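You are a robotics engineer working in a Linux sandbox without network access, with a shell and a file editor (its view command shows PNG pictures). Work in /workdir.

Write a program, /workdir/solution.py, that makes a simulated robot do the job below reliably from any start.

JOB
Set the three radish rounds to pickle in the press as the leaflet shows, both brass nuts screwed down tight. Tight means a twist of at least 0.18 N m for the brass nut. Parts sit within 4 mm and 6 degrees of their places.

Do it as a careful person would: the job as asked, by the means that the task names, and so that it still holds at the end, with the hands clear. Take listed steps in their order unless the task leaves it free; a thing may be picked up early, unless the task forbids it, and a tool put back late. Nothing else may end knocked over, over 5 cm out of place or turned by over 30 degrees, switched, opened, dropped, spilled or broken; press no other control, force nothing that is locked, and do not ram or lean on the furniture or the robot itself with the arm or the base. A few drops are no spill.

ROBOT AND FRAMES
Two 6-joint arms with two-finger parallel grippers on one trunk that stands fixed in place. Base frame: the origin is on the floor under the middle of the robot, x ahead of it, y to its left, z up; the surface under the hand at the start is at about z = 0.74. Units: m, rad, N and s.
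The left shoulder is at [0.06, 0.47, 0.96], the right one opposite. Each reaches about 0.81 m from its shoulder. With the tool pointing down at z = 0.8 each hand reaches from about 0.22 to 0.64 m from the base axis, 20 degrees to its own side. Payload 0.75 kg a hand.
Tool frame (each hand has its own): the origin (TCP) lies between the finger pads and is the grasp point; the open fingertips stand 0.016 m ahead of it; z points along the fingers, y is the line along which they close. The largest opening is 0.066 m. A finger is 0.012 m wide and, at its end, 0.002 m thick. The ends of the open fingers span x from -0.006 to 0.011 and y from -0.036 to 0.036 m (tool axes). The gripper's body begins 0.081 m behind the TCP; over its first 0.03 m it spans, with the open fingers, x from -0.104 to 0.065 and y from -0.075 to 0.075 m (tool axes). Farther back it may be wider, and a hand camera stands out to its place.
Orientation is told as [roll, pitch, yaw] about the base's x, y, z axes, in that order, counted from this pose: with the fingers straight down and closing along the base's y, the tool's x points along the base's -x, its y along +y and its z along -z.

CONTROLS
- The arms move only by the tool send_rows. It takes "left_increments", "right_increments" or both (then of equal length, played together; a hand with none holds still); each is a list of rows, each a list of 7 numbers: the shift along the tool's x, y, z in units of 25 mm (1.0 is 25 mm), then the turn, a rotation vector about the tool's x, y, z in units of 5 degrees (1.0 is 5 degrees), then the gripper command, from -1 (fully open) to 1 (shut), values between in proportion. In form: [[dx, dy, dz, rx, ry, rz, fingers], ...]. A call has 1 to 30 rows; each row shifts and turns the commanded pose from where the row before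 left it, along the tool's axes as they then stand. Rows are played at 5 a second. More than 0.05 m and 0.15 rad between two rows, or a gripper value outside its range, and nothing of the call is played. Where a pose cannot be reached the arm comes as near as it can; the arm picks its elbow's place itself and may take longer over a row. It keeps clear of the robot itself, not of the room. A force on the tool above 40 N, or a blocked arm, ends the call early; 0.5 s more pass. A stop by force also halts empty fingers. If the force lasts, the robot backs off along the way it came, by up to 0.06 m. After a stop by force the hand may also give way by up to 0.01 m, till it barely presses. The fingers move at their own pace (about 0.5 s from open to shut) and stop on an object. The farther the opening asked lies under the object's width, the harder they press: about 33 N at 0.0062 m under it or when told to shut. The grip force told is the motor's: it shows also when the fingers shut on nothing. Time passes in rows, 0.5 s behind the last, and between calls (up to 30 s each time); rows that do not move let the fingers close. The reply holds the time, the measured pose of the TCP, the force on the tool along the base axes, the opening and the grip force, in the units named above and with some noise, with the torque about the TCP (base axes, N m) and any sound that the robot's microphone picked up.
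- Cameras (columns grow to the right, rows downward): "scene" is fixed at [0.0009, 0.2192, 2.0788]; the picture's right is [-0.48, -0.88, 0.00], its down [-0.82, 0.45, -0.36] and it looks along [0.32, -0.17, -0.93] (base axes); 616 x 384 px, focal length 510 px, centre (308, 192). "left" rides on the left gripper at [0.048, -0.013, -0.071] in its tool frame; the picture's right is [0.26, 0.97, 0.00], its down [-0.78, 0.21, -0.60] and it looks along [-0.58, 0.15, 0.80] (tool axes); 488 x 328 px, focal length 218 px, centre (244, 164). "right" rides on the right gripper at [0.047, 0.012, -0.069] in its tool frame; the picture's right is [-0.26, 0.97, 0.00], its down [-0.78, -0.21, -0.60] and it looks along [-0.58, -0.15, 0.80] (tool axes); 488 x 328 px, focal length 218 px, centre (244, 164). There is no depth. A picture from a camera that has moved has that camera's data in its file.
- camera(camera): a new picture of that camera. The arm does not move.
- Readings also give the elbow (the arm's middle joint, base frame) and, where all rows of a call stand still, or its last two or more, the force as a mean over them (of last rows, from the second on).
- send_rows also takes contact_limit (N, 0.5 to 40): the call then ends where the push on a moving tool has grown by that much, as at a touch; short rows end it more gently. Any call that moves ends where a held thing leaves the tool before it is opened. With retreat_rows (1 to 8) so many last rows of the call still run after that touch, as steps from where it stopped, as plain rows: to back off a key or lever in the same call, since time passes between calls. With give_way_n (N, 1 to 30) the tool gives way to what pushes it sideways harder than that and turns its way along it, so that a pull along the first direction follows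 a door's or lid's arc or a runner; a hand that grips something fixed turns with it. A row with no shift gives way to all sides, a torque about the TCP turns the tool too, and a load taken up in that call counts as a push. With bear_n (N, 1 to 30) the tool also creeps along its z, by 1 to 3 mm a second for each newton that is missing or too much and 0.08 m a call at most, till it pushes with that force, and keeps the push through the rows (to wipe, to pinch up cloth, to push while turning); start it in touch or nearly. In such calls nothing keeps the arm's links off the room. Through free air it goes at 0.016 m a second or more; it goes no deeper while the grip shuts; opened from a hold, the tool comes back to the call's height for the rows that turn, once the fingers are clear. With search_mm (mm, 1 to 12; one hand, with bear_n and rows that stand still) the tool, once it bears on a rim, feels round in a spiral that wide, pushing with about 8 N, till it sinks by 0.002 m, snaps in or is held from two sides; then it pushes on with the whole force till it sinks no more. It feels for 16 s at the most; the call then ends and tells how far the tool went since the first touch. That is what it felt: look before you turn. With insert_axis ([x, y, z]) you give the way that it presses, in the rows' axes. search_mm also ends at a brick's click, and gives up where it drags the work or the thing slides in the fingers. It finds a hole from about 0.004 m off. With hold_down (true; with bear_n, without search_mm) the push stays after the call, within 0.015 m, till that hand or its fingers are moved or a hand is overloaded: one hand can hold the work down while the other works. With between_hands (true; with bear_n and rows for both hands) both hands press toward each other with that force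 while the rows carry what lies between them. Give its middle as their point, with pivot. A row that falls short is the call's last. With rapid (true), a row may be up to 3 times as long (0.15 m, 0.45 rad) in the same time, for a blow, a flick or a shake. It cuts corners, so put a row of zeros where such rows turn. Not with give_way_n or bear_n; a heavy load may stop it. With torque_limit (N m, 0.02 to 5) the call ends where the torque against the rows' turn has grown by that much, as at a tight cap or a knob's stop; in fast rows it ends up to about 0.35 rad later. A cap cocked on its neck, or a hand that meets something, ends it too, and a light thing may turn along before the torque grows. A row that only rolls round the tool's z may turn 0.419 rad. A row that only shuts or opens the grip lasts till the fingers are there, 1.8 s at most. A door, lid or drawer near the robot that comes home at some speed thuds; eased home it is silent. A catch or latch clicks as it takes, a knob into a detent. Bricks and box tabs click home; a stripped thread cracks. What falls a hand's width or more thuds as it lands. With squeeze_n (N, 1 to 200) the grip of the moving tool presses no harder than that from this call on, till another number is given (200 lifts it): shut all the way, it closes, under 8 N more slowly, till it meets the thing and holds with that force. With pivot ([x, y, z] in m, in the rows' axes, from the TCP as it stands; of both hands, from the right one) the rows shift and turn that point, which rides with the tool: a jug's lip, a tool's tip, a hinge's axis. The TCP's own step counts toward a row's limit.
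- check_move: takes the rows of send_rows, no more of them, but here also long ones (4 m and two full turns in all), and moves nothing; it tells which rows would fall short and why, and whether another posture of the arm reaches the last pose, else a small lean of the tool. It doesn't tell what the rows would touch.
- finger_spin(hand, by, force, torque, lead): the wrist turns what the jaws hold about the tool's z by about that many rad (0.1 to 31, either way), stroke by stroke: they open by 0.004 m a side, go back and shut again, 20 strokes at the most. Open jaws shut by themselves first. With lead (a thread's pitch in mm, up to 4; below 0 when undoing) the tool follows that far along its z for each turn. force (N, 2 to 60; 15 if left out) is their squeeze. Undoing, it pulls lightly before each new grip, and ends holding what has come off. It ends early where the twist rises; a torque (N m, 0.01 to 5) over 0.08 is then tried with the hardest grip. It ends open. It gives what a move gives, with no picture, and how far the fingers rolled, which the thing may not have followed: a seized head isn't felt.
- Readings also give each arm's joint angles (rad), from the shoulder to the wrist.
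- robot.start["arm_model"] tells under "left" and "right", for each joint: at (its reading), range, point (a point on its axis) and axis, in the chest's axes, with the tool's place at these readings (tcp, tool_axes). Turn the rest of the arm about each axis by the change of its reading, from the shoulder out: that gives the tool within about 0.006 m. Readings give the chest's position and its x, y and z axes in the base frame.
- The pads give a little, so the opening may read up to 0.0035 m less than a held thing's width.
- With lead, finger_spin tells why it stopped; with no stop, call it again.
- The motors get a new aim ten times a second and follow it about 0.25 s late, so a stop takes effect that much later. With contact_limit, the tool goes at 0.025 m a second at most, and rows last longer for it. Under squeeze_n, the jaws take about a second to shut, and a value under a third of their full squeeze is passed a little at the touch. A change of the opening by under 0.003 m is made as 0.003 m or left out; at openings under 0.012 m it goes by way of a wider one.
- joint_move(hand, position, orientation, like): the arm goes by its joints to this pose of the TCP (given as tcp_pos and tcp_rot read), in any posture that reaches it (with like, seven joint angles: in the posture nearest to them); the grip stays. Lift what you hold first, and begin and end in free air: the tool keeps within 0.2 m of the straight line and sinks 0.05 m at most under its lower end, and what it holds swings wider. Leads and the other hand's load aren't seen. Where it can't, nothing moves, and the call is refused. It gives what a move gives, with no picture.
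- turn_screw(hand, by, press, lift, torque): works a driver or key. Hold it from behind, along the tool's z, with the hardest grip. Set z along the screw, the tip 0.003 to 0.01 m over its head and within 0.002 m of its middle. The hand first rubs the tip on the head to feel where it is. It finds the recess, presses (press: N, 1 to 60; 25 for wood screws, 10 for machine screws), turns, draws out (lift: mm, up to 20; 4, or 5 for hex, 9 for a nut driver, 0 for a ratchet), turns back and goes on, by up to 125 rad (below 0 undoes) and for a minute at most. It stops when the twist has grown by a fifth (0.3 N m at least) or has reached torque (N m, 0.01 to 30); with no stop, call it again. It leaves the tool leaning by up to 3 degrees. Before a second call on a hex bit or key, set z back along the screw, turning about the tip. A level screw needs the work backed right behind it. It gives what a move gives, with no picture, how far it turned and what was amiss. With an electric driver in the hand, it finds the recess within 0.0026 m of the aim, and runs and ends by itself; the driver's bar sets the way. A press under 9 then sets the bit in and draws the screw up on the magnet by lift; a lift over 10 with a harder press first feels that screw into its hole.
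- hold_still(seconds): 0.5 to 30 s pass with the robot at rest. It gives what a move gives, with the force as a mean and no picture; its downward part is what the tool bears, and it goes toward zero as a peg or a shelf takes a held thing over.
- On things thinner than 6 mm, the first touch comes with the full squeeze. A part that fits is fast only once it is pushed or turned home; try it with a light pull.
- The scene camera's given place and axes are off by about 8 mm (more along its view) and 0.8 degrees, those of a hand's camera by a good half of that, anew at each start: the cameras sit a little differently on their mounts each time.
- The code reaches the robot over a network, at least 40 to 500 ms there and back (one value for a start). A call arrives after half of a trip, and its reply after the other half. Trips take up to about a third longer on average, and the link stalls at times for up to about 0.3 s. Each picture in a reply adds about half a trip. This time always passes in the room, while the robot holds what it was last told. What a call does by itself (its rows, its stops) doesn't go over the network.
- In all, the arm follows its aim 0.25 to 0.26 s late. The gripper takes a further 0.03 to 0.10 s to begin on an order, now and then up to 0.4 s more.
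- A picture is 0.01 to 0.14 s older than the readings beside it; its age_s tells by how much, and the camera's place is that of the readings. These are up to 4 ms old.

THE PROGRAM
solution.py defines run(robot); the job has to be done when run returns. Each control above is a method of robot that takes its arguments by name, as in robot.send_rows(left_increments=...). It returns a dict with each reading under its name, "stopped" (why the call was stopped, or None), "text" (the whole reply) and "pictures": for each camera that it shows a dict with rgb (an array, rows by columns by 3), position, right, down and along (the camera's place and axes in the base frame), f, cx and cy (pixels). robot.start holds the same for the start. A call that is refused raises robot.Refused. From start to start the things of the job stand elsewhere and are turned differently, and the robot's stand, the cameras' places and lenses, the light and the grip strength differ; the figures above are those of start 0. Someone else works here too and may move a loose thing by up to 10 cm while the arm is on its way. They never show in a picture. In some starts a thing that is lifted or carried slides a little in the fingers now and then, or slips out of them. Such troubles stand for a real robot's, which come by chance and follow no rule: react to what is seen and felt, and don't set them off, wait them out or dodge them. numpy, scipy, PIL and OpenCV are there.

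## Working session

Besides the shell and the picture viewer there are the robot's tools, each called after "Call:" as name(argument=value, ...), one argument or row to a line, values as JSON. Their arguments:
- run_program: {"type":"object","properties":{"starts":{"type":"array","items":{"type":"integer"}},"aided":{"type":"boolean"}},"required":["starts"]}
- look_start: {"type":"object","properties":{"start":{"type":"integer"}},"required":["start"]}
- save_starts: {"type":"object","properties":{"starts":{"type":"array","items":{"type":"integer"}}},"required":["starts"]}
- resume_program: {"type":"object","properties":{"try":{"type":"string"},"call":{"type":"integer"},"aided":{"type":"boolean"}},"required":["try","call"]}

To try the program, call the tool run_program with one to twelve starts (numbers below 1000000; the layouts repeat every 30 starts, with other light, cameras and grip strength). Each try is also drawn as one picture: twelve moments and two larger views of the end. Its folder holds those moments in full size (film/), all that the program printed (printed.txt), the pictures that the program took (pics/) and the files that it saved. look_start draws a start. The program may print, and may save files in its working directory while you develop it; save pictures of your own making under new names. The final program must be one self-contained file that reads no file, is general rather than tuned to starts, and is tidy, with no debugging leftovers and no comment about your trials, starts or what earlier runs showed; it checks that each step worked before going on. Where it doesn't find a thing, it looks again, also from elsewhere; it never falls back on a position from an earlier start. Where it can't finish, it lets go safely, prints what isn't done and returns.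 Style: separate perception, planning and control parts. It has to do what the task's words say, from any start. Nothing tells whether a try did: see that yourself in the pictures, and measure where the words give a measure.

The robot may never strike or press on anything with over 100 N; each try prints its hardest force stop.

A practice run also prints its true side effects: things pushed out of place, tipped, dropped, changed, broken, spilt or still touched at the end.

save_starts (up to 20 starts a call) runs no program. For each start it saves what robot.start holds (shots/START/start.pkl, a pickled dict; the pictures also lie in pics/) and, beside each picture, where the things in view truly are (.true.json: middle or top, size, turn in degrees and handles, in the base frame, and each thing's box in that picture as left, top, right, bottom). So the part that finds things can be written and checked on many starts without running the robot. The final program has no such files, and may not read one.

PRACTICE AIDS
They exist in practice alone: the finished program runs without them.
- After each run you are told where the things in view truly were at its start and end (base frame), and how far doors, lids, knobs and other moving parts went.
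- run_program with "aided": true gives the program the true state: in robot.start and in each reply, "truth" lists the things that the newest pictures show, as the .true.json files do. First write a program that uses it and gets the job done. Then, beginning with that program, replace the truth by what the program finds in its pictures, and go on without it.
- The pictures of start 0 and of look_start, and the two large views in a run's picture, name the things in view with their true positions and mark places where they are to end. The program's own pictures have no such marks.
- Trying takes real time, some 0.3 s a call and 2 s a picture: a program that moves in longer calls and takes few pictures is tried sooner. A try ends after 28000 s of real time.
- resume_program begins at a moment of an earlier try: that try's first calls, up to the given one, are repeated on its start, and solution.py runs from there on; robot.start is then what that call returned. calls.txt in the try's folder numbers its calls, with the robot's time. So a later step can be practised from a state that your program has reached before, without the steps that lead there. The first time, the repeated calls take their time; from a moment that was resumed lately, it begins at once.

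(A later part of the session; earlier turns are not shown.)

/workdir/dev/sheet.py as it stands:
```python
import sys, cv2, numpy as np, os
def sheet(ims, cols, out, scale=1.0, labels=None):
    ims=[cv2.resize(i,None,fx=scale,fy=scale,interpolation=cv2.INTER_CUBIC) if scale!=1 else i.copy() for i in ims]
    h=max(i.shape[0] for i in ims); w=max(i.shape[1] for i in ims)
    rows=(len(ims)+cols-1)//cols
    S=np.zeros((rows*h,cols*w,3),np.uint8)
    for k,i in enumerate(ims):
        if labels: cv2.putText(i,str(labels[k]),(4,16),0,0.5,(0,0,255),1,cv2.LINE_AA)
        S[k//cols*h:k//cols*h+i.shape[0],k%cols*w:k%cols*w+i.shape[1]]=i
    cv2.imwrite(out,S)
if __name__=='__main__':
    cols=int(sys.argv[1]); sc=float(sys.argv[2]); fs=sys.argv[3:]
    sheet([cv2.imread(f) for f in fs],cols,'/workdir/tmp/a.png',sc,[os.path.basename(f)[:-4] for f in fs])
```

```bash
cd /workdir && cat src/30_fitting.py src/31_calibration.py
```

```text
# ======================================================================================
# Perception: fitting a shape to the edges in a picture
# ======================================================================================

Matches = namedtuple("Matches", "index pixel normal tried")
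Sighting = namedtuple("Sighting", "pose covariance support count matches")


def sample(image, pixels):
    pixels = pixels.astype(np.float32)
    return cv2.remap(image, pixels[..., 0], pixels[..., 1], cv2.INTER_LINEAR,
                     borderMode=cv2.BORDER_REPLICATE)


class Picture:
    """A picture with the place and lens of its camera."""

    def __init__(self, rgb, place, lens):
        self.rgb = np.asarray(rgb, np.float32)
        self.place, self.lens = place, np.array(lens, float)
        self.blocked = np.zeros(self.rgb.shape[:2], np.uint8)
        self.blocked[:2], self.blocked[-2:], self.blocked[:, :2], self.blocked[:, -2:] = 1, 1, 1, 1
        self._logs, self._cues = np.log(self.rgb + 8), {}

    def cue(self, name):
        if name not in self._cues:
            weights, low, high = CUES[name]
            self._cues[name] = np.clip(self._logs @ np.float32(weights), low, high)
        return self._cues[name]

    def pixels(self, points):
        """Pixels of points that are given along the camera's axes."""
        return points[..., :2] / np.maximum(points[..., 2:], 0.002) * self.lens[0] + self.lens[1:]

    def project(self, T, points):
        return self.pixels(apply(inverse(self.place) @ T, points))

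    def block(self, T, hulls, margin):
        """Leave out the part of the picture that these convex hulls cover."""
        for hull in hulls:
            outline = cv2.convexHull(np.clip(self.project(T, hull), -9000, 9000).astype(np.int32))
            cv2.fillConvexPoly(self.blocked, outline, 1)
            cv2.polylines(self.blocked, [outline], True, 1, 2 * margin)

    def is_clear(self, pixels):
        return sample(self.blocked, pixels.reshape(1, -1, 2)).reshape(pixels.shape[:-1]) == 0


def crossings(shape, origin, targets):
    """Where rays from origin (0) through targets (1) enter and leave each solid."""
    start = (origin - shape.centres) @ SLAB_AXES.T
    pace = ((targets - origin) @ SLAB_AXES.T)[:, None] + 1e-12
    first, second = (-shape.slabs - start) / pace, (shape.slabs - start) / pace
    return np.minimum(first, second).max(2), np.maximum(first, second).min(2)


def visible_edges(picture, shape, T, others):
    """Indices of the shape's edge points that the picture should show."""
    view = inverse(T) @ picture.place
    eye = view[:3, 3]
    sight = unit(eye - shape.point)
    facing, other = (shape.face * sight).sum(1), (shape.other * sight).sum(1)
    seen = np.where(shape.kind == OUTLINE, facing * other < 0, facing > 0.15)
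    seen &= (shape.point - eye) @ view[:3, 2] > 0.02
    seen &= picture.is_clear(picture.project(T, shape.point))
    index = np.flatnonzero(seen)
    if len(shape.centres) and len(index):
        enter, leave = crossings(shape, eye, shape.point[index] + 0.0005 * shape.face[index])
        foreign = np.arange(len(shape.centres)) != shape.solid[index, None]
        before = (enter < 0.97) | (shape.kind[index, None] == OUTLINE)
        index = index[~((enter < leave) & (leave > 0) & foreign & before).any(1)]
    for other_shape, other_pose in others:
        relative = inverse(other_pose) @ T
        enter, leave = crossings(other_shape, apply(relative, eye),
                                 apply(relative, shape.point[index]))
        index = index[~((enter < leave) & (leave > 0) & (enter < 0.97)).any(1)]
    return index


def edge_frames(picture, shape, T, index):
    """Pixels of edge points, and the directions in which they lead off the thing."""
    points = shape.point[index]
    pixels = picture.project(T, points)
    along = unit(picture.project(T, points + 1e-4 * shape.tangent[index]) - pixels)
    outward = shape.other[index] + shape.face[index] * (shape.kind[index, None] == OUTLINE)
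    normals = along[:, ::-1] * [-1, 1]
    flip = ((picture.project(T, points + 1e-4 * outward) - pixels) * normals).sum(1) < 0
    return pixels, np.where(flip[:, None], -normals, normals)


def edge_jacobian(picture, T, points, normals):
    """How far edge points move across their edges (pixels) when T is nudged."""
    relative = inverse(picture.place) @ T
    seen = apply(relative, points)
    depth = np.maximum(seen[:, 2:], 0.002)
    pull = np.c_[normals, -(normals * seen[:, :2]).sum(1, keepdims=True) / depth]
    pull = pull * picture.lens[0] / depth @ relative[:3, :3]
    return np.c_[pull, np.cross(points, pull)]


def smoothed(profiles, sigma):
    return cv2.GaussianBlur(profiles, (int(sigma * 6) | 1, 1), sigma, borderType=cv2.BORDER_REPLICATE)


def edge_profiles(picture, shape, index, pixels, normals, steps):
    """Strength of each edge point's cue, and the colours, along a line across the edge."""
    lines = pixels[:, None] + steps[:, None] * normals[:, None]
    aside = (normals[:, ::-1] * [-1.2, 1.2])[:, None]

    def read(image, rows):
        return sum(sample(image, lines[rows] + k * aside[rows]) for k in (-1, 0, 1)) / 3

    strength = np.zeros(lines.shape[:2], np.float32)
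    for cue in np.unique(shape.cue[index]):
        rows = shape.cue[index] == cue
        values = read(picture.cue(CUE_NAMES[cue]), rows)
        step = -5 * np.gradient(smoothed(values, 1.6), axis=1)
        ridge = 2 * (smoothed(values, 2.5) - smoothed(values, 7))
        strength[rows] = np.where(shape.kind[index][rows, None] == RIDGE, ridge, step)
    covered = (sample(picture.blocked, lines) > 0).astype(np.uint8)
    strength[cv2.dilate(covered, np.ones((1, 5), np.uint8)) > 0] = 0
    return strength, read(picture.rgb, slice(None))


def match_edges(picture, shape, T, covariance, others):
    """Look across each visible edge point, as far as the pose is in doubt, for its edge."""
    index = visible_edges(picture, shape, T, others)
    if not len(index):
        return Matches(index, np.zeros((0, 2)), np.zeros((0, 2)), 0)
    pixels, normals = edge_frames(picture, shape, T, index)
    J = edge_jacobian(picture, T, shape.point[index], normals)
    doubt = np.clip(np.sqrt(((J @ covariance) * J).sum(1)), 1.0, 12.0)[:, None]
    half = int(5 * doubt.max()) + 10
    steps = np.arange(-half, half + 1) * 0.5
    strength, colours = edge_profiles(picture, shape, index, pixels, normals, steps)
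    peaks = (strength >= np.roll(strength, 1, 1)) & (strength >= np.roll(strength, -1, 1))
    peaks &= (strength > 0.07) & (np.abs(steps) <= 2.5 * doubt)
    merit = peaks * np.sqrt(np.abs(strength)) * np.exp(-0.25 * (steps / doubt) ** 2)
    rows = np.flatnonzero(merit.max(1) > 0)
    around = (rows[:, None], merit[rows].argmax(1)[:, None] + np.arange(-4, 5))
    # A step lies where the colour changes fastest, a ridge where the cue is strongest.
    colours, strength = colours[around], strength[around]
    contrast = colours[:, -2:].mean(1) - colours[:, :2].mean(1)
    change = np.gradient((colours * contrast[:, None]).sum(2), axis=1)
    weights = np.where(shape.kind[index[rows], None] == RIDGE, strength, change)
    weights = np.maximum(weights - 0.3 * weights.max(1, keepdims=True), 1e-6)
    offsets = (weights * steps[around[1]]).sum(1) / weights.sum(1)
    found = pixels[rows] + offsets[:, None] * normals[rows]
    return Matches(index[rows], found, normals[rows], len(index))


def misfit(picture, shape, T, matches):
    gaps = picture.project(T, shape.point[matches.index]) - matches.pixel
    return (gaps * matches.normal).sum(1)


def refine(picture, shape, T, prior, covariance, others, doubt):
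    """Pull T onto the edges, with a search that narrows from doubt down to a pixel."""
    stiffness = np.linalg.inv(covariance)
    for share in (1.0, 0.6, 0.35, 0.2, 0.1, 0.03, 0.0):
        matches = match_edges(picture, shape, T, doubt * share ** 2, others)
        points = shape.point[matches.index]
        for _ in range(3):
            J = edge_jacobian(picture, T, points, matches.normal)
            gaps = misfit(picture, shape, T, matches)
            scale = 0.6 + 0.7 * share * np.sqrt(((J @ doubt) * J).sum(1)).clip(0, 12)
            weights = 1 / (scale ** 2 + gaps ** 2)
            information = J.T @ (J * weights[:, None])
            pull = J.T @ (weights * gaps) + stiffness @ difference(prior, T)
            T = nudged(T, -np.linalg.solve(information + stiffness, pull))
    count = int((np.abs(misfit(picture, shape, T, matches)) < 1.3).sum())
    return Sighting(T, np.linalg.inv(information / 3 + stiffness),
                    count / max(matches.tried, 1), count, matches)


def likely_poses(picture, shape, prior, covariance, others, keep):
    """Among many poses drawn round the prior, those under which most edges show."""
    index = visible_edges(picture, shape, prior, others)
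    if len(index) < 8:
        return []
    index = index[::1 + len(index) // 90]
    _, normals = edge_frames(picture, shape, prior, index)
    steps = np.random.default_rng(0).multivariate_normal(np.zeros(6), covariance, 4000) * 1.2
    turns = Rotation.from_rotvec(steps[:, 3:]).as_matrix()
    pixels = picture.project(prior, shape.point[index] @ turns.transpose(0, 2, 1) + steps[:, None, :3])
    scores = np.zeros(pixels.shape[:2])
    for cue, kind in set(zip(shape.cue[index], shape.kind[index] == RIDGE)):
        columns = (shape.cue[index] == cue) & ((shape.kind[index] == RIDGE) == kind)
        image = cv2.GaussianBlur(picture.cue(CUE_NAMES[cue]), (0, 0), 2.5)
        at, across = pixels[:, columns], 4 * normals[columns]
        inner, outer = sample(image, at - across), sample(image, at + across)
        rise = 4 * (sample(image, at) - (inner + outer) / 2) if kind else inner - outer
        scores[:, columns] = np.clip(rise, -0.1, 0.2)
    totals = (scores * (sample(picture.blocked, pixels) == 0)).sum(1)
    chosen = []
    for k in np.argsort(-totals)[:200]:
        if len(chosen) < keep and all(np.abs(pixels[k] - pixels[j]).mean() > 4 for j in chosen):
            chosen.append(k)
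    return [nudged(prior, steps[k]) for k in chosen]


def fit(picture, shape, prior, covariance, others=(), tries=3):
    """The pose near the prior that the picture supports best."""
    sightings = [refine(picture, shape, prior, prior, covariance, others, covariance)]
    for T in likely_poses(picture, shape, prior, covariance, others, tries):
        sightings.append(refine(picture, shape, T, prior, covariance, others, covariance / 6))

    def merit(sighting):
        step = difference(prior, sighting.pose)
        return sighting.count * (0.5 + sighting.support) - step @ np.linalg.solve(covariance, step)

    return max(sightings, key=merit)


# ======================================================================================
# Perception: where the hands and their cameras truly are
# ======================================================================================

Shot = namedtuple("Shot", "hand rgb lens joints opening")


def told_lens(record):
    return np.array([record["f"], record["cx"] - 0.5, record["cy"] - 0.5])


def told_place(record):
    u, _, v = np.linalg.svd(np.c_[record["right"], record["down"], record["along"]])
    return pose(record["position"], u @ v)


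class ArmModel:
    """One arm's errors: six joint offsets, six of the camera's mount, three of its lens."""

    DOUBT = np.r_[[0.05] * 6, [0.004] * 3, [0.008] * 3, 0.012, 1.0, 1.0]
    WOBBLE = spread(0.7, 0.25)  # what the model leaves unexplained, at the camera

    def __init__(self, hand):
        self.hand, self.errors = hand, np.zeros(15)

    @property
    def offsets(self):
        return self.errors[:6]

    @property
    def mount(self):
        return nudged(CAMERA_MOUNT[self.hand], self.errors[6:12])

    def tool(self, joints):
        return forward(self.hand, joints + self.offsets)

    def lens(self, shot):
        return shot.lens * [1 + self.errors[12], 1, 1] + np.r_[0, self.errors[13:]]

    def picture(self, shot):
        tool = self.tool(shot.joints)
        picture = Picture(shot.rgb, tool @ self.mount, self.lens(shot))
        hulls = [(hull + [0, shot.opening / 2, 0]) * [1, side, 1]
                 for hull in FINGER_HULLS for side in (-1, 1)]
        picture.block(tool, hulls, 4)
        return picture


def carried(covariance, origin, target):
    """A pose covariance along the axes of origin, as it shows at target."""
    T = inverse(target) @ origin
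    R = T[:3, :3]
    adjoint = np.block([[R, np.cross(T[:3, 3], R.T).T], [np.zeros((3, 3)), R]])
    return adjoint @ covariance @ adjoint.T


class Calibration:
    """Finds both arms' errors and the tub's place from pictures of the tub and the fingers."""

    TUB_DOUBT = np.array([0.02, 0.02, 0.004, 0.003, 0.003, 0.05])

    def __init__(self, models, tub):
        self.models, self.first_guess = models, tub
        self.views = []
        self.state = np.zeros(36)
        self.doubt = np.r_[ArmModel.DOUBT, ArmModel.DOUBT, self.TUB_DOUBT]
        self.covariance = np.diag(self.doubt ** 2)

    def _adopt(self, state):
        self.models["left"].errors, self.models["right"].errors = state[:15], state[15:30]
        self.tub = nudged(self.first_guess, state[30:])

    def _seen_from(self, shot, shape):
        """Pose of the tub or the fingers along the camera's axes."""
        model = self.models[shot.hand]
        if shape is not TUB:
            return inverse(model.mount)
        return inverse(model.tool(shot.joints) @ model.mount) @ self.tub

    def _slope(self, function):
        self._adopt(self.state)
        value, columns = function(), []
        for step in np.eye(len(self.state)) * 1e-6:
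            self._adopt(self.state + step)
            columns.append((function() - value) / 1e-6)
        self._adopt(self.state)
        return value, np.array(columns).T

    def add(self, shot, shape):
        """Use a picture of the tub or of the fingers; tells whether it showed them."""
        self._adopt(self.state)
        model, expected = self.models[shot.hand], self._seen_from(shot, shape)
        _, J = self._slope(lambda: difference(expected, self._seen_from(shot, shape)))
        doubt = J @ self.covariance @ J.T + carried(4 * ArmModel.WOBBLE, np.eye(4), expected)
        picture = model.picture(shot) if shape is TUB else Picture(shot.rgb, None, model.lens(shot))
        picture.place = np.eye(4)
        sighting = fit(picture, shape, expected, doubt, tries=8)
        if sighting.support < 0.55 or sighting.count < (60 if shape is TUB else 35):
            return False
        self.views.append((shot, shape, picture, sighting.matches))
        self._solve()
        return True

    def _misfit(self, shot, shape, picture, matches):
        picture.lens = self.models[shot.hand].lens(shot)
        return misfit(picture, shape, self._seen_from(shot, shape), matches)

    def _solve(self):
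        for _ in range(4):
            normal, pull = np.diag(self.doubt ** -2), self.state / self.doubt ** 2
            for view in self.views:
                shot, shape, picture, matches = view
                gaps, J = self._slope(lambda view=view: self._misfit(*view))
                T = self._seen_from(shot, shape)
                K = edge_jacobian(picture, T, shape.point[matches.index], matches.normal)
                wobble = carried(ArmModel.WOBBLE, np.eye(4), T) if shape is TUB else spread(0.6, 0.3)
                rest = gaps - K @ np.linalg.solve(K.T @ K + 0.1 * np.linalg.inv(wobble), K.T @ gaps)
                noise = np.diag(0.3 + 3 * rest ** 2) + K @ wobble @ K.T
                weighted = np.linalg.solve(noise, J)
                normal, pull = normal + J.T @ weighted, pull + weighted.T @ gaps
            self.covariance = np.linalg.inv(normal)
            self.state = self.state - self.covariance @ pull
        self._adopt(self.state)
```

```bash
cd /workdir && cat src/32_survey.py src/40_poses.py src/50_arm.py
```

```text
# ======================================================================================
# Perception: finding things on the table
# ======================================================================================

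class Raster:
    """Square cells over the work area; rows run along x and columns along y."""

    ORIGIN, EXTENT = np.array([0.12, -0.66]), np.array([0.72, 1.32])

    def __init__(self, cell):
        self.cell = cell
        self.shape = tuple(np.round(self.EXTENT / cell).astype(int))

    def points(self, z):
        cells = np.dstack(np.indices(self.shape))
        return np.dstack([self.ORIGIN + (cells + 0.5) * self.cell, np.full(self.shape, z)])

    def cells(self, points):
        cells = ((points[..., :2] - self.ORIGIN) / self.cell).astype(np.int32)
        return cells[..., 0].clip(0, self.shape[0] - 1), cells[..., 1].clip(0, self.shape[1] - 1)

    def hull(self, points):
        cells = (points[:, :2] - self.ORIGIN) / self.cell - 0.5
        return cv2.convexHull(np.round(cells[:, ::-1]).astype(np.int32))

    def disc(self, radius):
        return cv2.getStructuringElement(cv2.MORPH_ELLIPSE, (2 * round(radius / self.cell) + 1,) * 2)


def ramp(values, low, high):
    return np.clip((values - low) / (high - low), 0, 1).astype(np.float32)


class TopView:
    """A picture laid flat on the table, with its colours told relative to the table's."""

    RASTER, LEVEL = Raster(0.003), TABLE_Z + 0.014

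    def __init__(self, picture):
        self.picture = picture
        self.points = self.RASTER.points(self.LEVEL)
        pixels = picture.project(np.eye(4), self.points)
        self.seen = sample(picture.blocked, pixels) == 0
        logs = np.log(sample(cv2.GaussianBlur(picture.rgb, (0, 0), 0.7), pixels) + 8)
        colours = np.dstack([logs[..., 0] - logs[..., 1], logs[..., 2] - logs[..., 1], logs[..., 1]])
        middle = (np.abs(self.points[..., :2] - [0.49, 0]) < [0.2, 0.33]).all(2) & self.seen
        pale = colours[middle & (colours[..., 2] > 4.5) & (colours[..., 0] < 0.04)]
        table = np.median(pale, axis=0) if len(pale) else np.zeros(3)
        red, blue, light = np.moveaxis(colours - table, 2, 0)
        self.whiteness = (blue + light).astype(np.float32)
        self.classes = {
            "brown": ramp(red, 0.14, 0.26) * ramp(-light, 0.1, 0.22),
            "green": ramp(-red, 0.2, 0.35) * ramp(-blue, 0.15, 0.3),
            "tan": ramp(red - blue, 0.1, 0.25) * ramp(light, -0.45, -0.3) * ramp(red, -0.06, 0),
            "gold": ramp(-blue, 0.33, 0.5) * ramp(red, -0.2, -0.05) * ramp(light, -0.8, -0.55),
            "blue": ramp(blue - red, 0.18, 0.3) * ramp(blue, 0.02, 0.12),
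        }
        self.table = (np.abs(red) < 0.085) & (np.abs(blue) < 0.11) & (np.abs(light + 0.15) < 0.5)
        self.table = cv2.morphologyEx((self.table & self.seen).astype(np.uint8), cv2.MORPH_OPEN,
                                      self.RASTER.disc(0.012))
        self.area = self._work_area()

    def _work_area(self):
        """The stretch of the table that an arm can reach."""
        area = np.zeros(self.RASTER.shape, np.uint8)
        _, labels, stats, _ = cv2.connectedComponentsWithStats(self.table)
        wide = np.flatnonzero(stats[1:, cv2.CC_STAT_AREA] > 600) + 1
        if len(wide):
            cv2.fillConvexPoly(area, self.RASTER.hull(self.points[np.isin(labels, wide)]), 1)
        reach = np.min([np.linalg.norm(self.points[..., :2] - s[:2], axis=2)
                        for s in SHOULDER.values()], axis=0)
        return (area > 0) & self.seen & (reach < 0.80) & (self.points[..., 0] < 0.76)

    def _mean(self, image, stencil):
        stencil = stencil.astype(np.float32) / stencil.sum()
        seen = self.seen.astype(np.float32)
        return cv2.filter2D(image * seen, -1, stencil) / np.maximum(cv2.filter2D(seen, -1, stencil), 0.6)

    def _scores(self, shape, yaw):
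        """How well the shape, so turned, matches at each cell."""
        half = math.ceil((shape.size[0] / 2 + 0.03) / self.RASTER.cell)
        offsets = (np.dstack(np.indices((2 * half + 1,) * 2)) - half) * self.RASTER.cell
        local = offsets @ rot_z(yaw)[:2, :2]
        outside = ((np.abs(local) - shape.size[:2] / 2).max(2) if shape.symmetry
                   else np.linalg.norm(local, axis=2) - shape.size[0] / 2)
        inside, ring = outside < -0.002, (outside > 0.003) & (outside < 0.012)
        if shape is RADISH:
            sector = np.arctan2(local[..., 1], local[..., 0]) // (math.pi / 3)
            around = np.sort([self._mean(self.whiteness, ring & (sector == k)) for k in range(-3, 3)], 0)
            contrast = self._mean(self.whiteness, inside) - (around[-1] + around[-2]) / 2
            return 4 * np.minimum(contrast, self._mean(self.whiteness, inside) + 0.2)
        if shape is TUB:
            inside &= (np.abs(local) > [0.09, 0.046]).any(2)
        image = self.classes[CUE_NAMES[shape.cue[0]]]
        return self._mean(image, inside) - self._mean(image, ring)

    def candidates(self, shape, count):
        """Where the shape may lie, the most likely first, as points at LEVEL and turns."""
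        yaws = np.arange(0, shape.symmetry or 0.01, math.pi / 24)
        scores = np.array([self._scores(shape, yaw) for yaw in yaws])
        best, found = scores.max(0) * self.area, []
        while len(found) < count and best.max() > 0.22:
            cell = np.unravel_index(best.argmax(), best.shape)
            found.append((self.points[cell], yaws[scores[:, cell[0], cell[1]].argmax()]))
            best[np.linalg.norm(self.points - self.points[cell], axis=2) < 0.7 * shape.size[1]] = 0
        return found


class Thing:
    """A part on the table; seat is its pose along the tub's axes once it is in place."""

    def __init__(self, shape, T=None):
        self.shape, self.pose, self.seat = shape, T, None

    @property
    def position(self):
        return self.pose[:3, 3]


def resting_doubt(shape, shift_mm, turn_deg):
    """Covariance of a thing that lies flat; a round one may lean on the board's edge."""
    height, tilt = (2.0, 0.7) if shape.symmetry else (3.0, 5.0)
    return spread(np.array([shift_mm, shift_mm, height]), np.array([tilt, tilt, turn_deg]))


class World:
    """Where the parts are, where the table is bare, and where other things stand."""

    def __init__(self):
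        self.tub, self.grid, self.plate = Thing(TUB), Thing(GRID), Thing(PLATE)
        self.bar, self.board = Thing(BAR), Thing(BOARD)
        self.radishes, self.nuts = [Thing(RADISH) for _ in range(3)], [Thing(NUT) for _ in range(2)]
        self.things = [self.tub, self.board, self.grid, self.plate, self.bar, *self.radishes, *self.nuts]
        self.bare = self.clutter = None

    def others(self, *excluded):
        return [(t.shape, t.pose) for t in self.things if t.pose is not None and t not in excluded]

    def missing(self):
        return [t for t in self.things if t.pose is None and t is not self.board]

    def set_tub(self, T):
        self.tub.pose = T
        for thing in self.things:
            if thing.seat is not None:
                thing.pose = T @ thing.seat

    def level_under(self, point, *excluded):
        """Height of whatever a thing with its middle over this point would rest on."""
        level = TABLE_Z
        for shape, T in self.others(*excluded):
            if shape.symmetry:
                local = apply(inverse(T), point) - shape.centres
                within = (np.abs(local[:, :2]) < shape.slabs[:, :2]).all(1)
                within &= shape.slabs[:, :2].min(1) > 0.01
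                level = max([level, *(T[2, 3] + shape.centres[:, 2] + shape.slabs[:, 2])[within]])
        return level

    def _confirm(self, view, thing, point, yaw):
        """Fit the thing at a candidate place; None if the picture does not bear it out."""
        eye, shape = view.picture.place[:3, 3], thing.shape
        level = TABLE_Z if shape in (TUB, BOARD) else self.level_under(point, thing)
        top = level + shape.centres[0, 2] + shape.slabs[0, 2]
        x, y, _ = eye + (point - eye) * (eye[2] - top) / (eye[2] - point[2])
        sighting = fit(view.picture, shape, flat_pose(x, y, yaw, level),
                       resting_doubt(shape, 6, 4), self.others(thing), tries=2)
        return sighting if sighting.support > 0.45 and sighting.count >= 12 else None

    def search(self, picture, wanted):
        """Find those of the wanted things that have no pose."""
        view = TopView(picture)
        for shape in dict.fromkeys(t.shape for t in wanted if t.pose is None):
            kin = [t for t in self.things if t.shape is shape]
            for point, yaw in view.candidates(shape, len(kin) + 2):
                thing = next((t for t in kin if t.pose is None and t in wanted), None)
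                sighting = thing and self._confirm(view, thing, point, yaw)
                if sighting and all(np.linalg.norm((t.pose - sighting.pose)[:2, 3]) > 0.7 * shape.size[0]
                                    for t in kin if t.pose is not None):
                    thing.pose = sighting.pose

    def chart(self, picture):
        """Take what is neither table nor one of the parts for clutter to be kept clear of."""
        view = TopView(picture)
        parts, eye = np.zeros_like(view.table), picture.place[:3, 3]
        for shape, T in self.others():
            corners = apply(T, shape.corners)
            thrown = eye + (corners - eye) * (eye[2] - view.LEVEL) / (eye[2] - corners[:, 2:])
            cv2.fillConvexPoly(parts, view.RASTER.hull(np.vstack([corners, thrown])), 1)
        clutter = 1 - (view.table | cv2.dilate(parts, view.RASTER.disc(0.009)))
        clutter = cv2.morphologyEx(clutter, cv2.MORPH_CLOSE, view.RASTER.disc(0.006))
        self.clutter = cv2.morphologyEx(clutter, cv2.MORPH_OPEN, view.RASTER.disc(0.012))
        self.bare = view.area & (self.clutter == 0)


def scene_picture(record, correction=np.eye(4)):
    return Picture(record["rgb"], correction @ told_place(record), told_lens(record))


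def scene_correction(record, rough_tub, tub):
    """The motion of the scene camera that makes it agree with the hands about the tub."""
    picture = scene_picture(record)
    doubt = carried(spread(np.array([8, 8, 20]), 0.8), picture.place, rough_tub)
    seen = fit(picture, TUB, rough_tub, doubt / 4 + resting_doubt(TUB, 3, 1)).pose
    level = flat_pose(*seen[:2, 3], yaw_of(seen), seen[2, 3])
    return flat_pose(*tub[:2, 3], yaw_of(tub)) @ inverse(level)


# ======================================================================================
# Planning: poses that a hand can reach
# ======================================================================================

def bearing(hand, point):
    """Direction of a point as seen from the shoulder."""
    return math.atan2(*(point[:2] - SHOULDER[hand][:2])[::-1])


def tool_turn(facing, lean=0.0, toward=None):
    """The camera looks along facing; the fingers lean from the vertical toward a direction."""
    toward = facing if toward is None else toward
    return rot_exp(lean * heading(toward - math.pi / 2)) @ rot_z(facing) @ POINTING_DOWN


def park_pose(hand):
    position = np.array([0.27, -0.60 * SIDE[hand], 1.05])
    return pose(position, tool_turn(0.0))


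def view_pose(hand, point, swing, lean, distance):
    """A tool pose whose camera sees the point beside the fingertips."""
    outward = bearing(hand, point)
    R = tool_turn(outward + SIDE[hand] * swing, lean, outward)
    sight = unit([-0.3, -0.1 * SIDE[hand], 1.0])
    return pose(point - R @ (CAMERA_MOUNT[hand][:3, 3] + distance * sight), R)


def easing(length):
    """Shares of a way that is so many rows long, with the last rows slowing down."""
    left = np.r_[np.arange(math.ceil(length - 0.6) - 1, -1, -1) + 0.6, 0.15]
    return np.r_[1 - left[left < length] / max(length, 1e-6), 1.0]


def straight_path(hand, start, goal, pace):
    step = difference(start, goal)
    length = max(np.linalg.norm(step[:3]) / pace, np.linalg.norm(step[3:]) / (4 * pace))
    return [joints_for(hand, blend(start, goal, share)) for share in easing(length)]


def joint_path(hand, start, goal, pace):
    length = max(np.linalg.norm((goal - start)[:3]) * 0.5 / pace,
                 np.linalg.norm((goal - start)[3:]) / (3.5 * pace))
    return [start + share * (goal - start) for share in easing(length)]


# ======================================================================================
# Control: a soft arm with friction in its joints
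# ======================================================================================

class Setback(Exception):
    """A step did not go as planned; it can be tried afresh."""


class Arm:
    """Moves one tool to true poses, making up for joint offsets, sag and friction."""

    FRICTION = np.array([3.5, 7.5, 4.0, 1.0, 0.5, 2.0]) * 1e-3  # how far a moving joint trails

    def __init__(self, robot, hand):
        self.robot, self.hand, self.model = robot, hand, ArmModel(hand)
        self.way = np.zeros(6)
        self.fingers = -1.0
        self._read(robot.start)
        self.command = read_pose(robot.start, hand)
        self.aim = self.joints

    def _read(self, reply):
        self.reply = reply
        self.joints = joints_for(self.hand, read_pose(reply, self.hand))
        self.opening = reply[self.hand + "_opening"]

    @property
    def true_joints(self):
        return self.joints + self.model.offsets

    @property
    def tool(self):
        return self.model.tool(self.joints)

    def _anchor(self):
        """After a stop or a built-in skill the command starts from where the tool stands."""
        self.command, self.aim = forward(self.hand, self.joints), self.joints
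        self.way = np.zeros(6)

    def _play(self, commands, **options):
        rows = []
        for target in commands:
            step = difference(self.command, target)
            count = max(1, math.ceil(np.linalg.norm(step[:3]) / 0.048),
                        math.ceil(np.linalg.norm(step[3:]) / 0.145))
            start = self.command
            for k in range(1, count + 1):
                waypoint = blend(start, target, k / count)
                step = difference(self.command, waypoint)
                rows.append([*map(float, step[:3] / 0.025), *map(float, np.degrees(step[3:]) / 5),
                             self.fingers])
                self.command = waypoint
        for first in range(0, len(rows), 30):
            self._read(self.robot.send_rows(**{self.hand + "_increments": rows[first:first + 30]},
                                            **options))
            if self.reply["stopped"] or "out of reach" in self.reply["text"]:
                self._anchor()
                raise Setback(f"the {self.hand} arm stopped short ({self.reply['stopped']})")

    def follow(self, path, **options):
        """Go through true joint angles; a joint that turns back is aimed beyond its friction."""
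        previous, commands = self.true_joints, []
        for wanted in path:
            change = np.where(np.abs(wanted - previous) > 1e-3, wanted - previous, 0.0)
            way = np.where(change != 0, np.sign(change), self.way)
            self.aim = self.aim + change + (way - self.way) * self.FRICTION
            self.aim[2] = max(self.aim[2], 0.3)
            self.way, previous = way, previous + change
            commands.append(forward(self.hand, self.aim))
        self._play(commands, **options)

    def move(self, goal, pace=0.03):
        """Straight through free air."""
        self.follow(straight_path(self.hand, self.tool, goal, pace))

    def nudge(self, goal):
        """A short step. The big joints stick, so the wrist makes up for their last millimetres."""
        now, wanted = self.true_joints, joints_for(self.hand, goal)
        gap = shifted(goal, -HAND_LENGTH * goal[:3, 2]) - shifted(self.tool, -HAND_LENGTH * self.tool[:3, 2])
        if abs(wanted[0] - now[0]) < 0.0035:
            wanted[0] = now[0]
        if abs(gap[:3, 3] @ heading(bearing(self.hand, goal[:3, 3]))) < 0.002 and abs(gap[2, 3]) < 0.002:
            wanted[1:3] = now[1:3]
        reached = forward(self.hand, wanted)
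        wrist = reached[:3, 3] - HAND_LENGTH * reached[:3, 2]
        across = (goal[:2, 3] - wrist[:2]) / HAND_LENGTH
        axis = np.r_[across, -math.sqrt(1 - across @ across)]
        R = rot_exp(np.cross(goal[:3, 2], axis)) @ goal[:3, :3]
        wanted = joints_for(self.hand, pose(wrist + HAND_LENGTH * axis, R))
        self.follow([now + 0.7 * (wanted - now), wanted])

    def miss(self, goal):
        """How far the tool is off sideways, in height and in its turn about the vertical."""
        gap = self.tool[:3, 3] - goal[:3, 3]
        return np.linalg.norm(gap[:2]), gap[2], rot_log(self.tool[:3, :3] @ goal[:3, :3].T)[2]

    def settle(self, goal, within, turn=0.012):
        for _ in range(8):
            aside, above, twist = self.miss(goal)
            if aside < within and abs(above) < 0.003 and abs(twist) < turn:
                break
            self.nudge(goal)

    def jump(self, goal):
        """Go by the robot's own joint move, which also sets the command anew."""
        aim = joints_for(self.hand, goal) - self.model.offsets
        command = forward(self.hand, aim)
        angles = Rotation.from_matrix(command[:3, :3] @ POINTING_DOWN).as_euler("xyz")
        self._read(self.robot.joint_move(hand=self.hand, position=command[:3, 3].tolist(),
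                                         orientation=angles.tolist(),
                                         like=np.insert(aim, 2, 0.0).tolist()))
        self.command, self.aim, self.way = command, aim, np.zeros(6)

    def set_fingers(self, opening, **options):
        self.fingers = float(np.clip(1 - 2 * opening / FULL_OPENING, -1, 1))
        self._play([self.command], **options)

    def shoot(self):
        record = self.robot.camera(camera=self.hand)["pictures"][self.hand]
        joints = joints_for(self.hand, told_place(record) @ inverse(CAMERA_MOUNT[self.hand]))
        return Shot(self.hand, record["rgb"], told_lens(record), joints, self.opening)
```

```bash
cd /workdir && cat dev/build.sh dev/lib.py dev/rec.py dev/m1.py dev/s1.py; cat shots/0/pics/*scene*.true.json | head -120
```

```text
#!/bin/bash
# usage: build.sh [dev file]  -> solution.py (src + optional dev tail)
cd /workdir; cat src/*.py "$@" > solution.py; python -m py_compile solution.py && wc -l solution.py
import os; os.environ.setdefault('OMP_NUM_THREADS','1')
exec(open('/workdir/dev/head.py').read())
for _f in sorted(glob.glob('/workdir/src/*.py')): exec(compile(open(_f).read(),_f,'exec'))
from data import shots
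def mkshot(s):
    h=s['cam']; return Shot(h,s['pic']['rgb'],told_lens(s['pic']),joints_for(h,read_pose(s['rep'],h)),s['rep'][h+'_opening'])
SH={'press tub':TUB,'drain grid':GRID,'radish round':RADISH,'pressing plate':PLATE,'cross bar':BAR,'brass nut':NUT,'small cutting board':BOARD}
def truth(things):
    return [(SH[t['name']],flat_pose(*t['centre'][:2],math.radians(t['yaw']),t['centre'][2]-t['size'][2]/2)) for t in things if t['name'] in SH]
def start_truth(s): return truth(json.load(open(f'/workdir/shots/{s%30}/pics/000_scene.true.json'))['things'])
def overlay(pic,items,z=1,im=None):
    if im is None:
        im=cv2.resize(np.ascontiguousarray(pic.rgb[:,:,::-1]).astype(np.uint8),None,fx=z,fy=z,interpolation=cv2.INTER_CUBIC)
    P=lambda u:tuple(np.round((u+.5)*z-.5).clip(-1e4,1e4).astype(int))
    for shape,T,m in items:
        for u in pic.project(T,shape.point[visible_edges(pic,shape,T,())]): cv2.circle(im,P(u),0 if z<2 else 1,(0,0,255),-1)
        if m is not None:
            for u in m.pixel: cv2.circle(im,P(u),0 if z<2 else 1,(255,0,255) if shape is GRID else (0,255,0),-1)
    return im

import pickle, time
np.set_printoptions(suppress=True,precision=1,linewidth=200)
class Recorder:
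    def __init__(s,robot): s._r=robot; s.start=robot.start; s.Refused=robot.Refused; s.log=[('start',{},robot.start)]; s.out=open('dev.txt','w'); s.truth=robot.start.get('truth')
    def __getattr__(s,name):
        def call(**kw):
            rep=getattr(s._r,name)(**kw); s.log.append((name,kw,dict(rep))); s.truth=rep.get('truth') or s.truth; return rep
        return call
    def P(s,*a): print(*a,file=s.out,flush=True)
    def save(s,**extra): pickle.dump(dict(log=s.log,**extra),open('log.pkl','wb'))
def run(robot):
    robot=Recorder(robot); P=robot.P; D={'shots':[]}
    try:
        arms={h:Arm(robot,h) for h in SIDE}
        for h,a in arms.items(): a.jump(park_pose(h))
        r=robot.camera(camera='scene'); D['scene']=r['pictures']['scene']; D['truth']=r['truth']
        t=[t for t in r['truth'] if t['name']=='press tub'][0]; tub=flat_pose(t['centre'][0]+.01,t['centre'][1]-.01,math.radians(t['yaw']))
        C=Calibration({h:a.model for h,a in arms.items()},tub); rng=np.random.default_rng(0)
        for h,a in arms.items():
            for k,(sw,le,d) in enumerate(((90,45,.42),(-60,45,.42),(-80,15,.25),(110,15,.25))):
                g=view_pose(h,tub[:3,3]+[0,0,.04],math.radians(sw),math.radians(le),d)
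                while joints_for(h,g)[2]<.7: g=shifted(g,-.01*heading(bearing(h,g[:3,3])))
                a.follow(joint_path(h,a.true_joints,joints_for(h,g),.04))
                s=a.shoot(); D['shots'].append(s._asdict())
                if k==0: P('fingers',C.add(s,finger_shape(s.opening)))
                P(h,k,C.add(s,TUB),np.array(a.miss(g))*1e3,(a.aim-a.joints)*1e3,a.reply['t'])
            for k in range(2):
                g=pose((.5,-.11*SIDE[h],.95),tool_turn(1.57*SIDE[h])) if k else pose((.5,-.02*SIDE[h],.95),tool_turn(1.57*SIDE[h],.35))
                a.move(g); e=[a.miss(g)]
                for i in range(5): a.nudge(g); e.append(a.miss(g))
                for i in range(4): g=raised(g,-.005); a.nudge(g); e.append(a.miss(g))
                P(np.array(e).T*1e3)
            a.jump(park_pose(h))
        D['cal']={h:a.model.errors for h,a in arms.items()}; D['tub']=C.tub
        for h in SIDE: e=arms[h].model.errors; P(h,np.degrees(e[:6]),(arms[h].model.mount-CAMERA_MOUNT[h])[:3,3]*1e3,np.degrees(e[9:12]),round(e[12]*100,2),e[13:])
        P('tub',difference(flat_pose(*t['centre'][:2],math.radians(t['yaw'])),C.tub)*1e3)
    finally:
        robot.save(**D)
exec(open('/workdir/dev/lib.py').read())
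recs=[(int(f.split('start')[1].split('/')[0]),pickle.load(open(f,'rb'))['scene']) for f in sorted(glob.glob('runs/01[04]*/log.pkl'))]
recs+=[(s,pickle.load(open(f'shots/{s}/start.pkl','rb'))['pictures']['scene']) for s in range(30)]
ims=[]
for s,r in recs:
    t0=time.time(); W=World(); W.search(scene_picture(r),[W.tub]); tr=start_truth(s); tub=[T for sh,T in tr if sh is TUB][0]
    if W.tub.pose is None or np.linalg.norm((W.tub.pose-tub)[:2,3])>.06: print(s,'no tub',W.tub.pose is None); continue
    if abs(wrap(yaw_of(tub)-yaw_of(W.tub.pose)))>1: tub=tub@pose(rotation=rot_z(math.pi))
    e0=(W.tub.pose-tub)[:2,3]*1e3; p=scene_picture(r,scene_correction(r,W.tub.pose,tub)); W.tub.pose=tub; W.search(p,W.things); W.chart(p); o=[]
    for t in W.things[1:]:
        if t.pose is None: o.append(t.shape.name[:2]+'-'); continue
        d,T=min(((np.linalg.norm((T-t.pose)[:2,3]),T) for sh,T in tr if sh is t.shape),key=lambda x:x[0]); o.append(f'{t.shape.name[:2]}{d*1e3:.0f}')
    print(s,e0.round(),*o,round(time.time()-t0,1))
    v=TopView(p); im=sample(r['rgb'],p.project(np.eye(4),v.points))[:,:,::-1].copy(); im[W.clutter>0]//=2; im[W.bare,0]=255; ims.append(im[::-1,::-1].copy())
sheet(ims[:4]+ims[-8:],4,'tmp/a.png')
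{"time_s": 0.0, "things": [{"name": "radish round", "centre": [0.368, -0.152, 0.754], "size": [0.046, 0.046, 0.022], "yaw": -136.0, "tilt": 8, "foot_top_z": [0.738, 0.77], "box": [349, 188, 367, 206]}, {"name": "radish round", "centre": [0.664, -0.078, 0.751], "size": [0.046, 0.046, 0.022], "yaw": -64.0, "tilt": 0, "foot_top_z": [0.74, 0.762], "box": [279, 116, 294, 133]}, {"name": "radish round", "centre": [0.314, 0.171, 0.751], "size": [0.046, 0.046, 0.022], "yaw": -64.0, "tilt": 0, "foot_top_z": [0.74, 0.762], "box": [253, 258, 271, 276]}, {"name": "press tub", "centre": [0.498, -0.011, 0.799], "size": [0.25, 0.116, 0.119], "yaw": -92.0, "tilt": 0, "foot_top_z": [0.74, 0.859], "box": [257, 146, 341, 205]}, {"name": "drain grid", "centre": [0.463, 0.268, 0.751], "size": [0.166, 0.078, 0.023], "yaw": 3.0, "tilt": 0, "foot_top_z": [0.74, 0.763], "box": [180, 204, 222, 265]}, {"name": "pressing plate", "centre": [0.641, 0.107, 0.76], "size": [0.164, 0.076, 0.04], "yaw": -81.0, "tilt": 0, "foot_top_z": [0.74, 0.78], "box": [201, 133, 264, 183]}, {"name": "cross bar", "centre": [0.584, -0.209, 0.748], "size": [0.25, 0.032, 0.016], "yaw": -6.0, "tilt": 0, "foot_top_z": [0.74, 0.756], "box": [317, 91, 361, 167]}, {"name": "brass nut", "centre": [0.333, -0.301, 0.749], "size": [0.029, 0.029, 0.018], "yaw": -102.0, "tilt": 0, "foot_top_z": [0.74, 0.758], "box": [404, 179, 416, 190]}, {"name": "brass nut", "centre": [0.388, -0.231, 0.749], "size": [0.029, 0.029, 0.018], "yaw": 59.0, "tilt": 0, "foot_top_z": [0.74, 0.758], "box": [373, 174, 384, 185]}, {"name": "small cutting board", "centre": [0.372, -0.03, 0.743], "size": [0.2, 0.066, 0.006], "yaw": -90.0, "tilt": 0, "foot_top_z": [0.74, 0.746], "box": [281, 191, 356, 242]}, {"name": "noodle chute", "centre": [0.497, 0.348, 0.764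], "size": [0.2, 0.04, 0.048], "yaw": 180.0, "tilt": 0, "foot_top_z": [0.74, 0.788], "box": [149, 199, 193, 272]}, {"name": "noodle chute", "centre": [0.497, 0.418, 0.764], "size": [0.2, 0.04, 0.048], "yaw": 180.0, "tilt": 0, "foot_top_z": [0.74, 0.788], "box": [124, 210, 168, 285]}, {"name": "thumb nut", "centre": [0.437, -0.53, 0.75], "size": [0.027, 0.027, 0.02], "yaw": -90.0, "tilt": 0, "foot_top_z": [0.74, 0.76]}]}
```

```bash
cd /workdir; cat dev/head.py dev/lay.py dev/design.py; ls start0/pics tmp
```

```text
import sys, math, pickle, json, glob, time
import numpy as np, cv2
from scipy.spatial.transform import Rotation
from scipy.optimize import least_squares
sys.path.insert(0,'/workdir/dev')
from sheet import sheet
np.set_printoptions(suppress=True,precision=2,linewidth=200)
exec(open('/workdir/dev/head.py').read())
def layout(s):
    seen={}
    for c in ('scene','left','right'):
        for t in json.load(open(f'/workdir/shots/{s}/pics/000_{c}.true.json'))['things']: seen[(t['name'],tuple(t['centre']))]=t
    return list(seen.values())
COL={'press tub':(40,60,140),'drain grid':(0,160,0),'pressing plate':(80,180,220),'cross bar':(20,30,90),'brass nut':(0,170,255),'radish round':(200,0,200),'small cutting board':(220,140,60)}
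if __name__=='__main__':
    ims=[]
    for s in range(30):
        im=np.full((210,380,3),235,np.uint8); P=lambda x,y:(int(190-y*380),int(210-(x-0.24)*380))
        for sy in (-.47,.47):
            for r,c in ((.593,(0,0,0)),(.69,(160,160,160))): cv2.circle(im,P(.06,sy),int(r*380),c,1)
        for t in sorted(layout(s),key=lambda t:t['centre'][2]):
            c=COL.get(t['name'],(150,150,150)); a=np.radians(t['yaw']); R=np.array([[np.cos(a),-np.sin(a)],[np.sin(a),np.cos(a)]])
            if t['name'] in('radish round','brass nut'): cv2.circle(im,P(*t['centre'][:2]),int(t['size'][0]*190),c,-1)
            else: cv2.fillPoly(im,[np.array([P(*(t['centre'][:2]+R@(np.array(k)*t['size'][:2]/2))) for k in ((1,1),(1,-1),(-1,-1),(-1,1))])],c)
        cv2.rectangle(im,(0,0),(379,209),(0,0,0),1); ims.append(im)
    sheet(ims,5,'/workdir/tmp/a.png',1,list(range(30)))
exec(open('/workdir/dev/lib.py').read())
tub=flat_pose(.5,0,math.pi/2); M={h:ArmModel(h) for h in SIDE}; C=Calibration(M,tub); blank=np.zeros((328,488,3),np.uint8); lens=np.array([218,243.5,163.5])
def info(shot,shape):
    C._adopt(C.state); T=C._seen_from(shot,shape); p=M[shot.hand].picture(shot) if shape is TUB else Picture(blank,None,lens); p.place=np.eye(4)
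    i=visible_edges(p,shape,T,()); px,n=edge_frames(p,shape,T,i); m=Matches(i,px,n,len(i))
    g,J=C._slope(lambda:C._misfit(shot,shape,p,m)); K=edge_jacobian(p,T,shape.point[i],n)
    w=carried(ArmModel.WOBBLE,np.eye(4),T) if shape is TUB else spread(.6,.3)
    return J.T@np.linalg.solve(np.eye(len(i))*.5+K@w@K.T,J),len(i)
H=np.diag(C.doubt**-2)
for h in SIDE: H=H+info(Shot(h,blank,lens,np.array([.7,.1,1.4,0,1.5,.7]),.066),finger_shape(.066))[0]
cands={}
for sw in range(-150,151,30):
  for le in (-15,0,15,30,45,55):
    for d in (.2,.25,.3,.36,.42):
        I=0;ok=True
        for h in SIDE:
            T=view_pose(h,tub[:3,3]+[0,0,.04],math.radians(sw),math.radians(le),d); q=joints_for(h,T)
            if q[2]<.65 or T[2,3]<.915 or abs(q[5])>2.7 or not .4<q[4]<2.05 or q[1]>1.05 or T[0,3]>.6: ok=False;break
            i,n=info(Shot(h,blank,lens,q,.066),TUB); I=I+i
            if n<120: ok=False
        if ok: cands[sw,le,d]=(I,T[2,3])
print(len(cands))
W=[]
for p,f,le in (((.5,-.107,.85),0,0),((.5,-.107,.85),1.5,0),((.5,-.107,.85),-1.5,0),((.5,0,.78),1.57,.35),((.5,0,.78),-1.57,-.35),((.35,-.3,.76),0,0),((.6,-.2,.76),.5,.5),((.33,0,.76),1,0)):
    q=joints_for('right',pose(p,tool_turn(f,le))); T0=forward('right',q); near=abs(p[1])<.12 and p[0]>.4
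    def fn():
        T=M['right'].tool(q); D=difference(inverse(tub)@T0,inverse(C.tub)@T) if near else difference(T0,T)*[.3,.3,1,1,1,.3]
        return D*[1e3,1e3,1e3,115,115,115]
    W.append(C._slope(fn)[1])
W=np.vstack(W); cost=lambda H:np.sqrt(np.trace(W@np.linalg.solve(H,W.T))/len(W))
for n in (3,4,5,6):
    sel=[]
    for it in range(4*n):
        if len(sel)==n: sel.pop(0)
        base=H+sum(cands[k][0] for k in sel); sel.append(min((k for k in cands if k not in sel),key=lambda k:cost(base+cands[k][0])))
    Hh=H+sum(cands[k][0] for k in sel); print(n,cost(Hh),[(k,round(cands[k][1],3)) for k in sel]); print(np.sqrt(np.diag(W@np.linalg.solve(Hh,W.T))).reshape(-1,6)[[0,3,5]].ravel())
start0/pics:
000_left.json
000_left.png
000_right.json
000_right.png
000_scene.json
000_scene.png

tmp:
a.png
b.png
cal0.pkl
cal11.pkl
cal7.pkl
cal_006_start7.pkl
scenes0.png
scenes1.png
scenes2.png
scenes3.png
scenes4.png
x.py
```

View /workdir/start0/pics/000_scene.png

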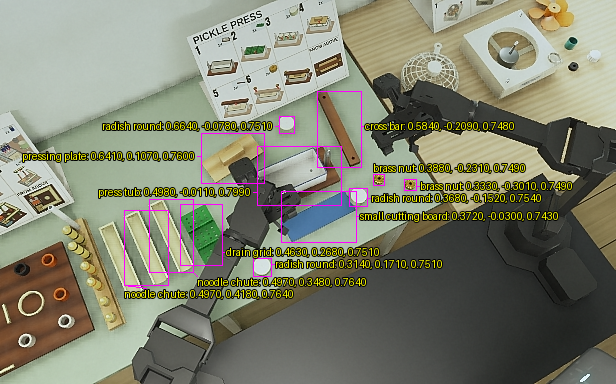

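```bash
cd /workdir && python dev/lay.py && python - <<'E'
import cv2
im=cv2.imread('/workdir/tmp/a.png'); print(im.shape)
E
```

```text
(1260, 1900, 3)
```

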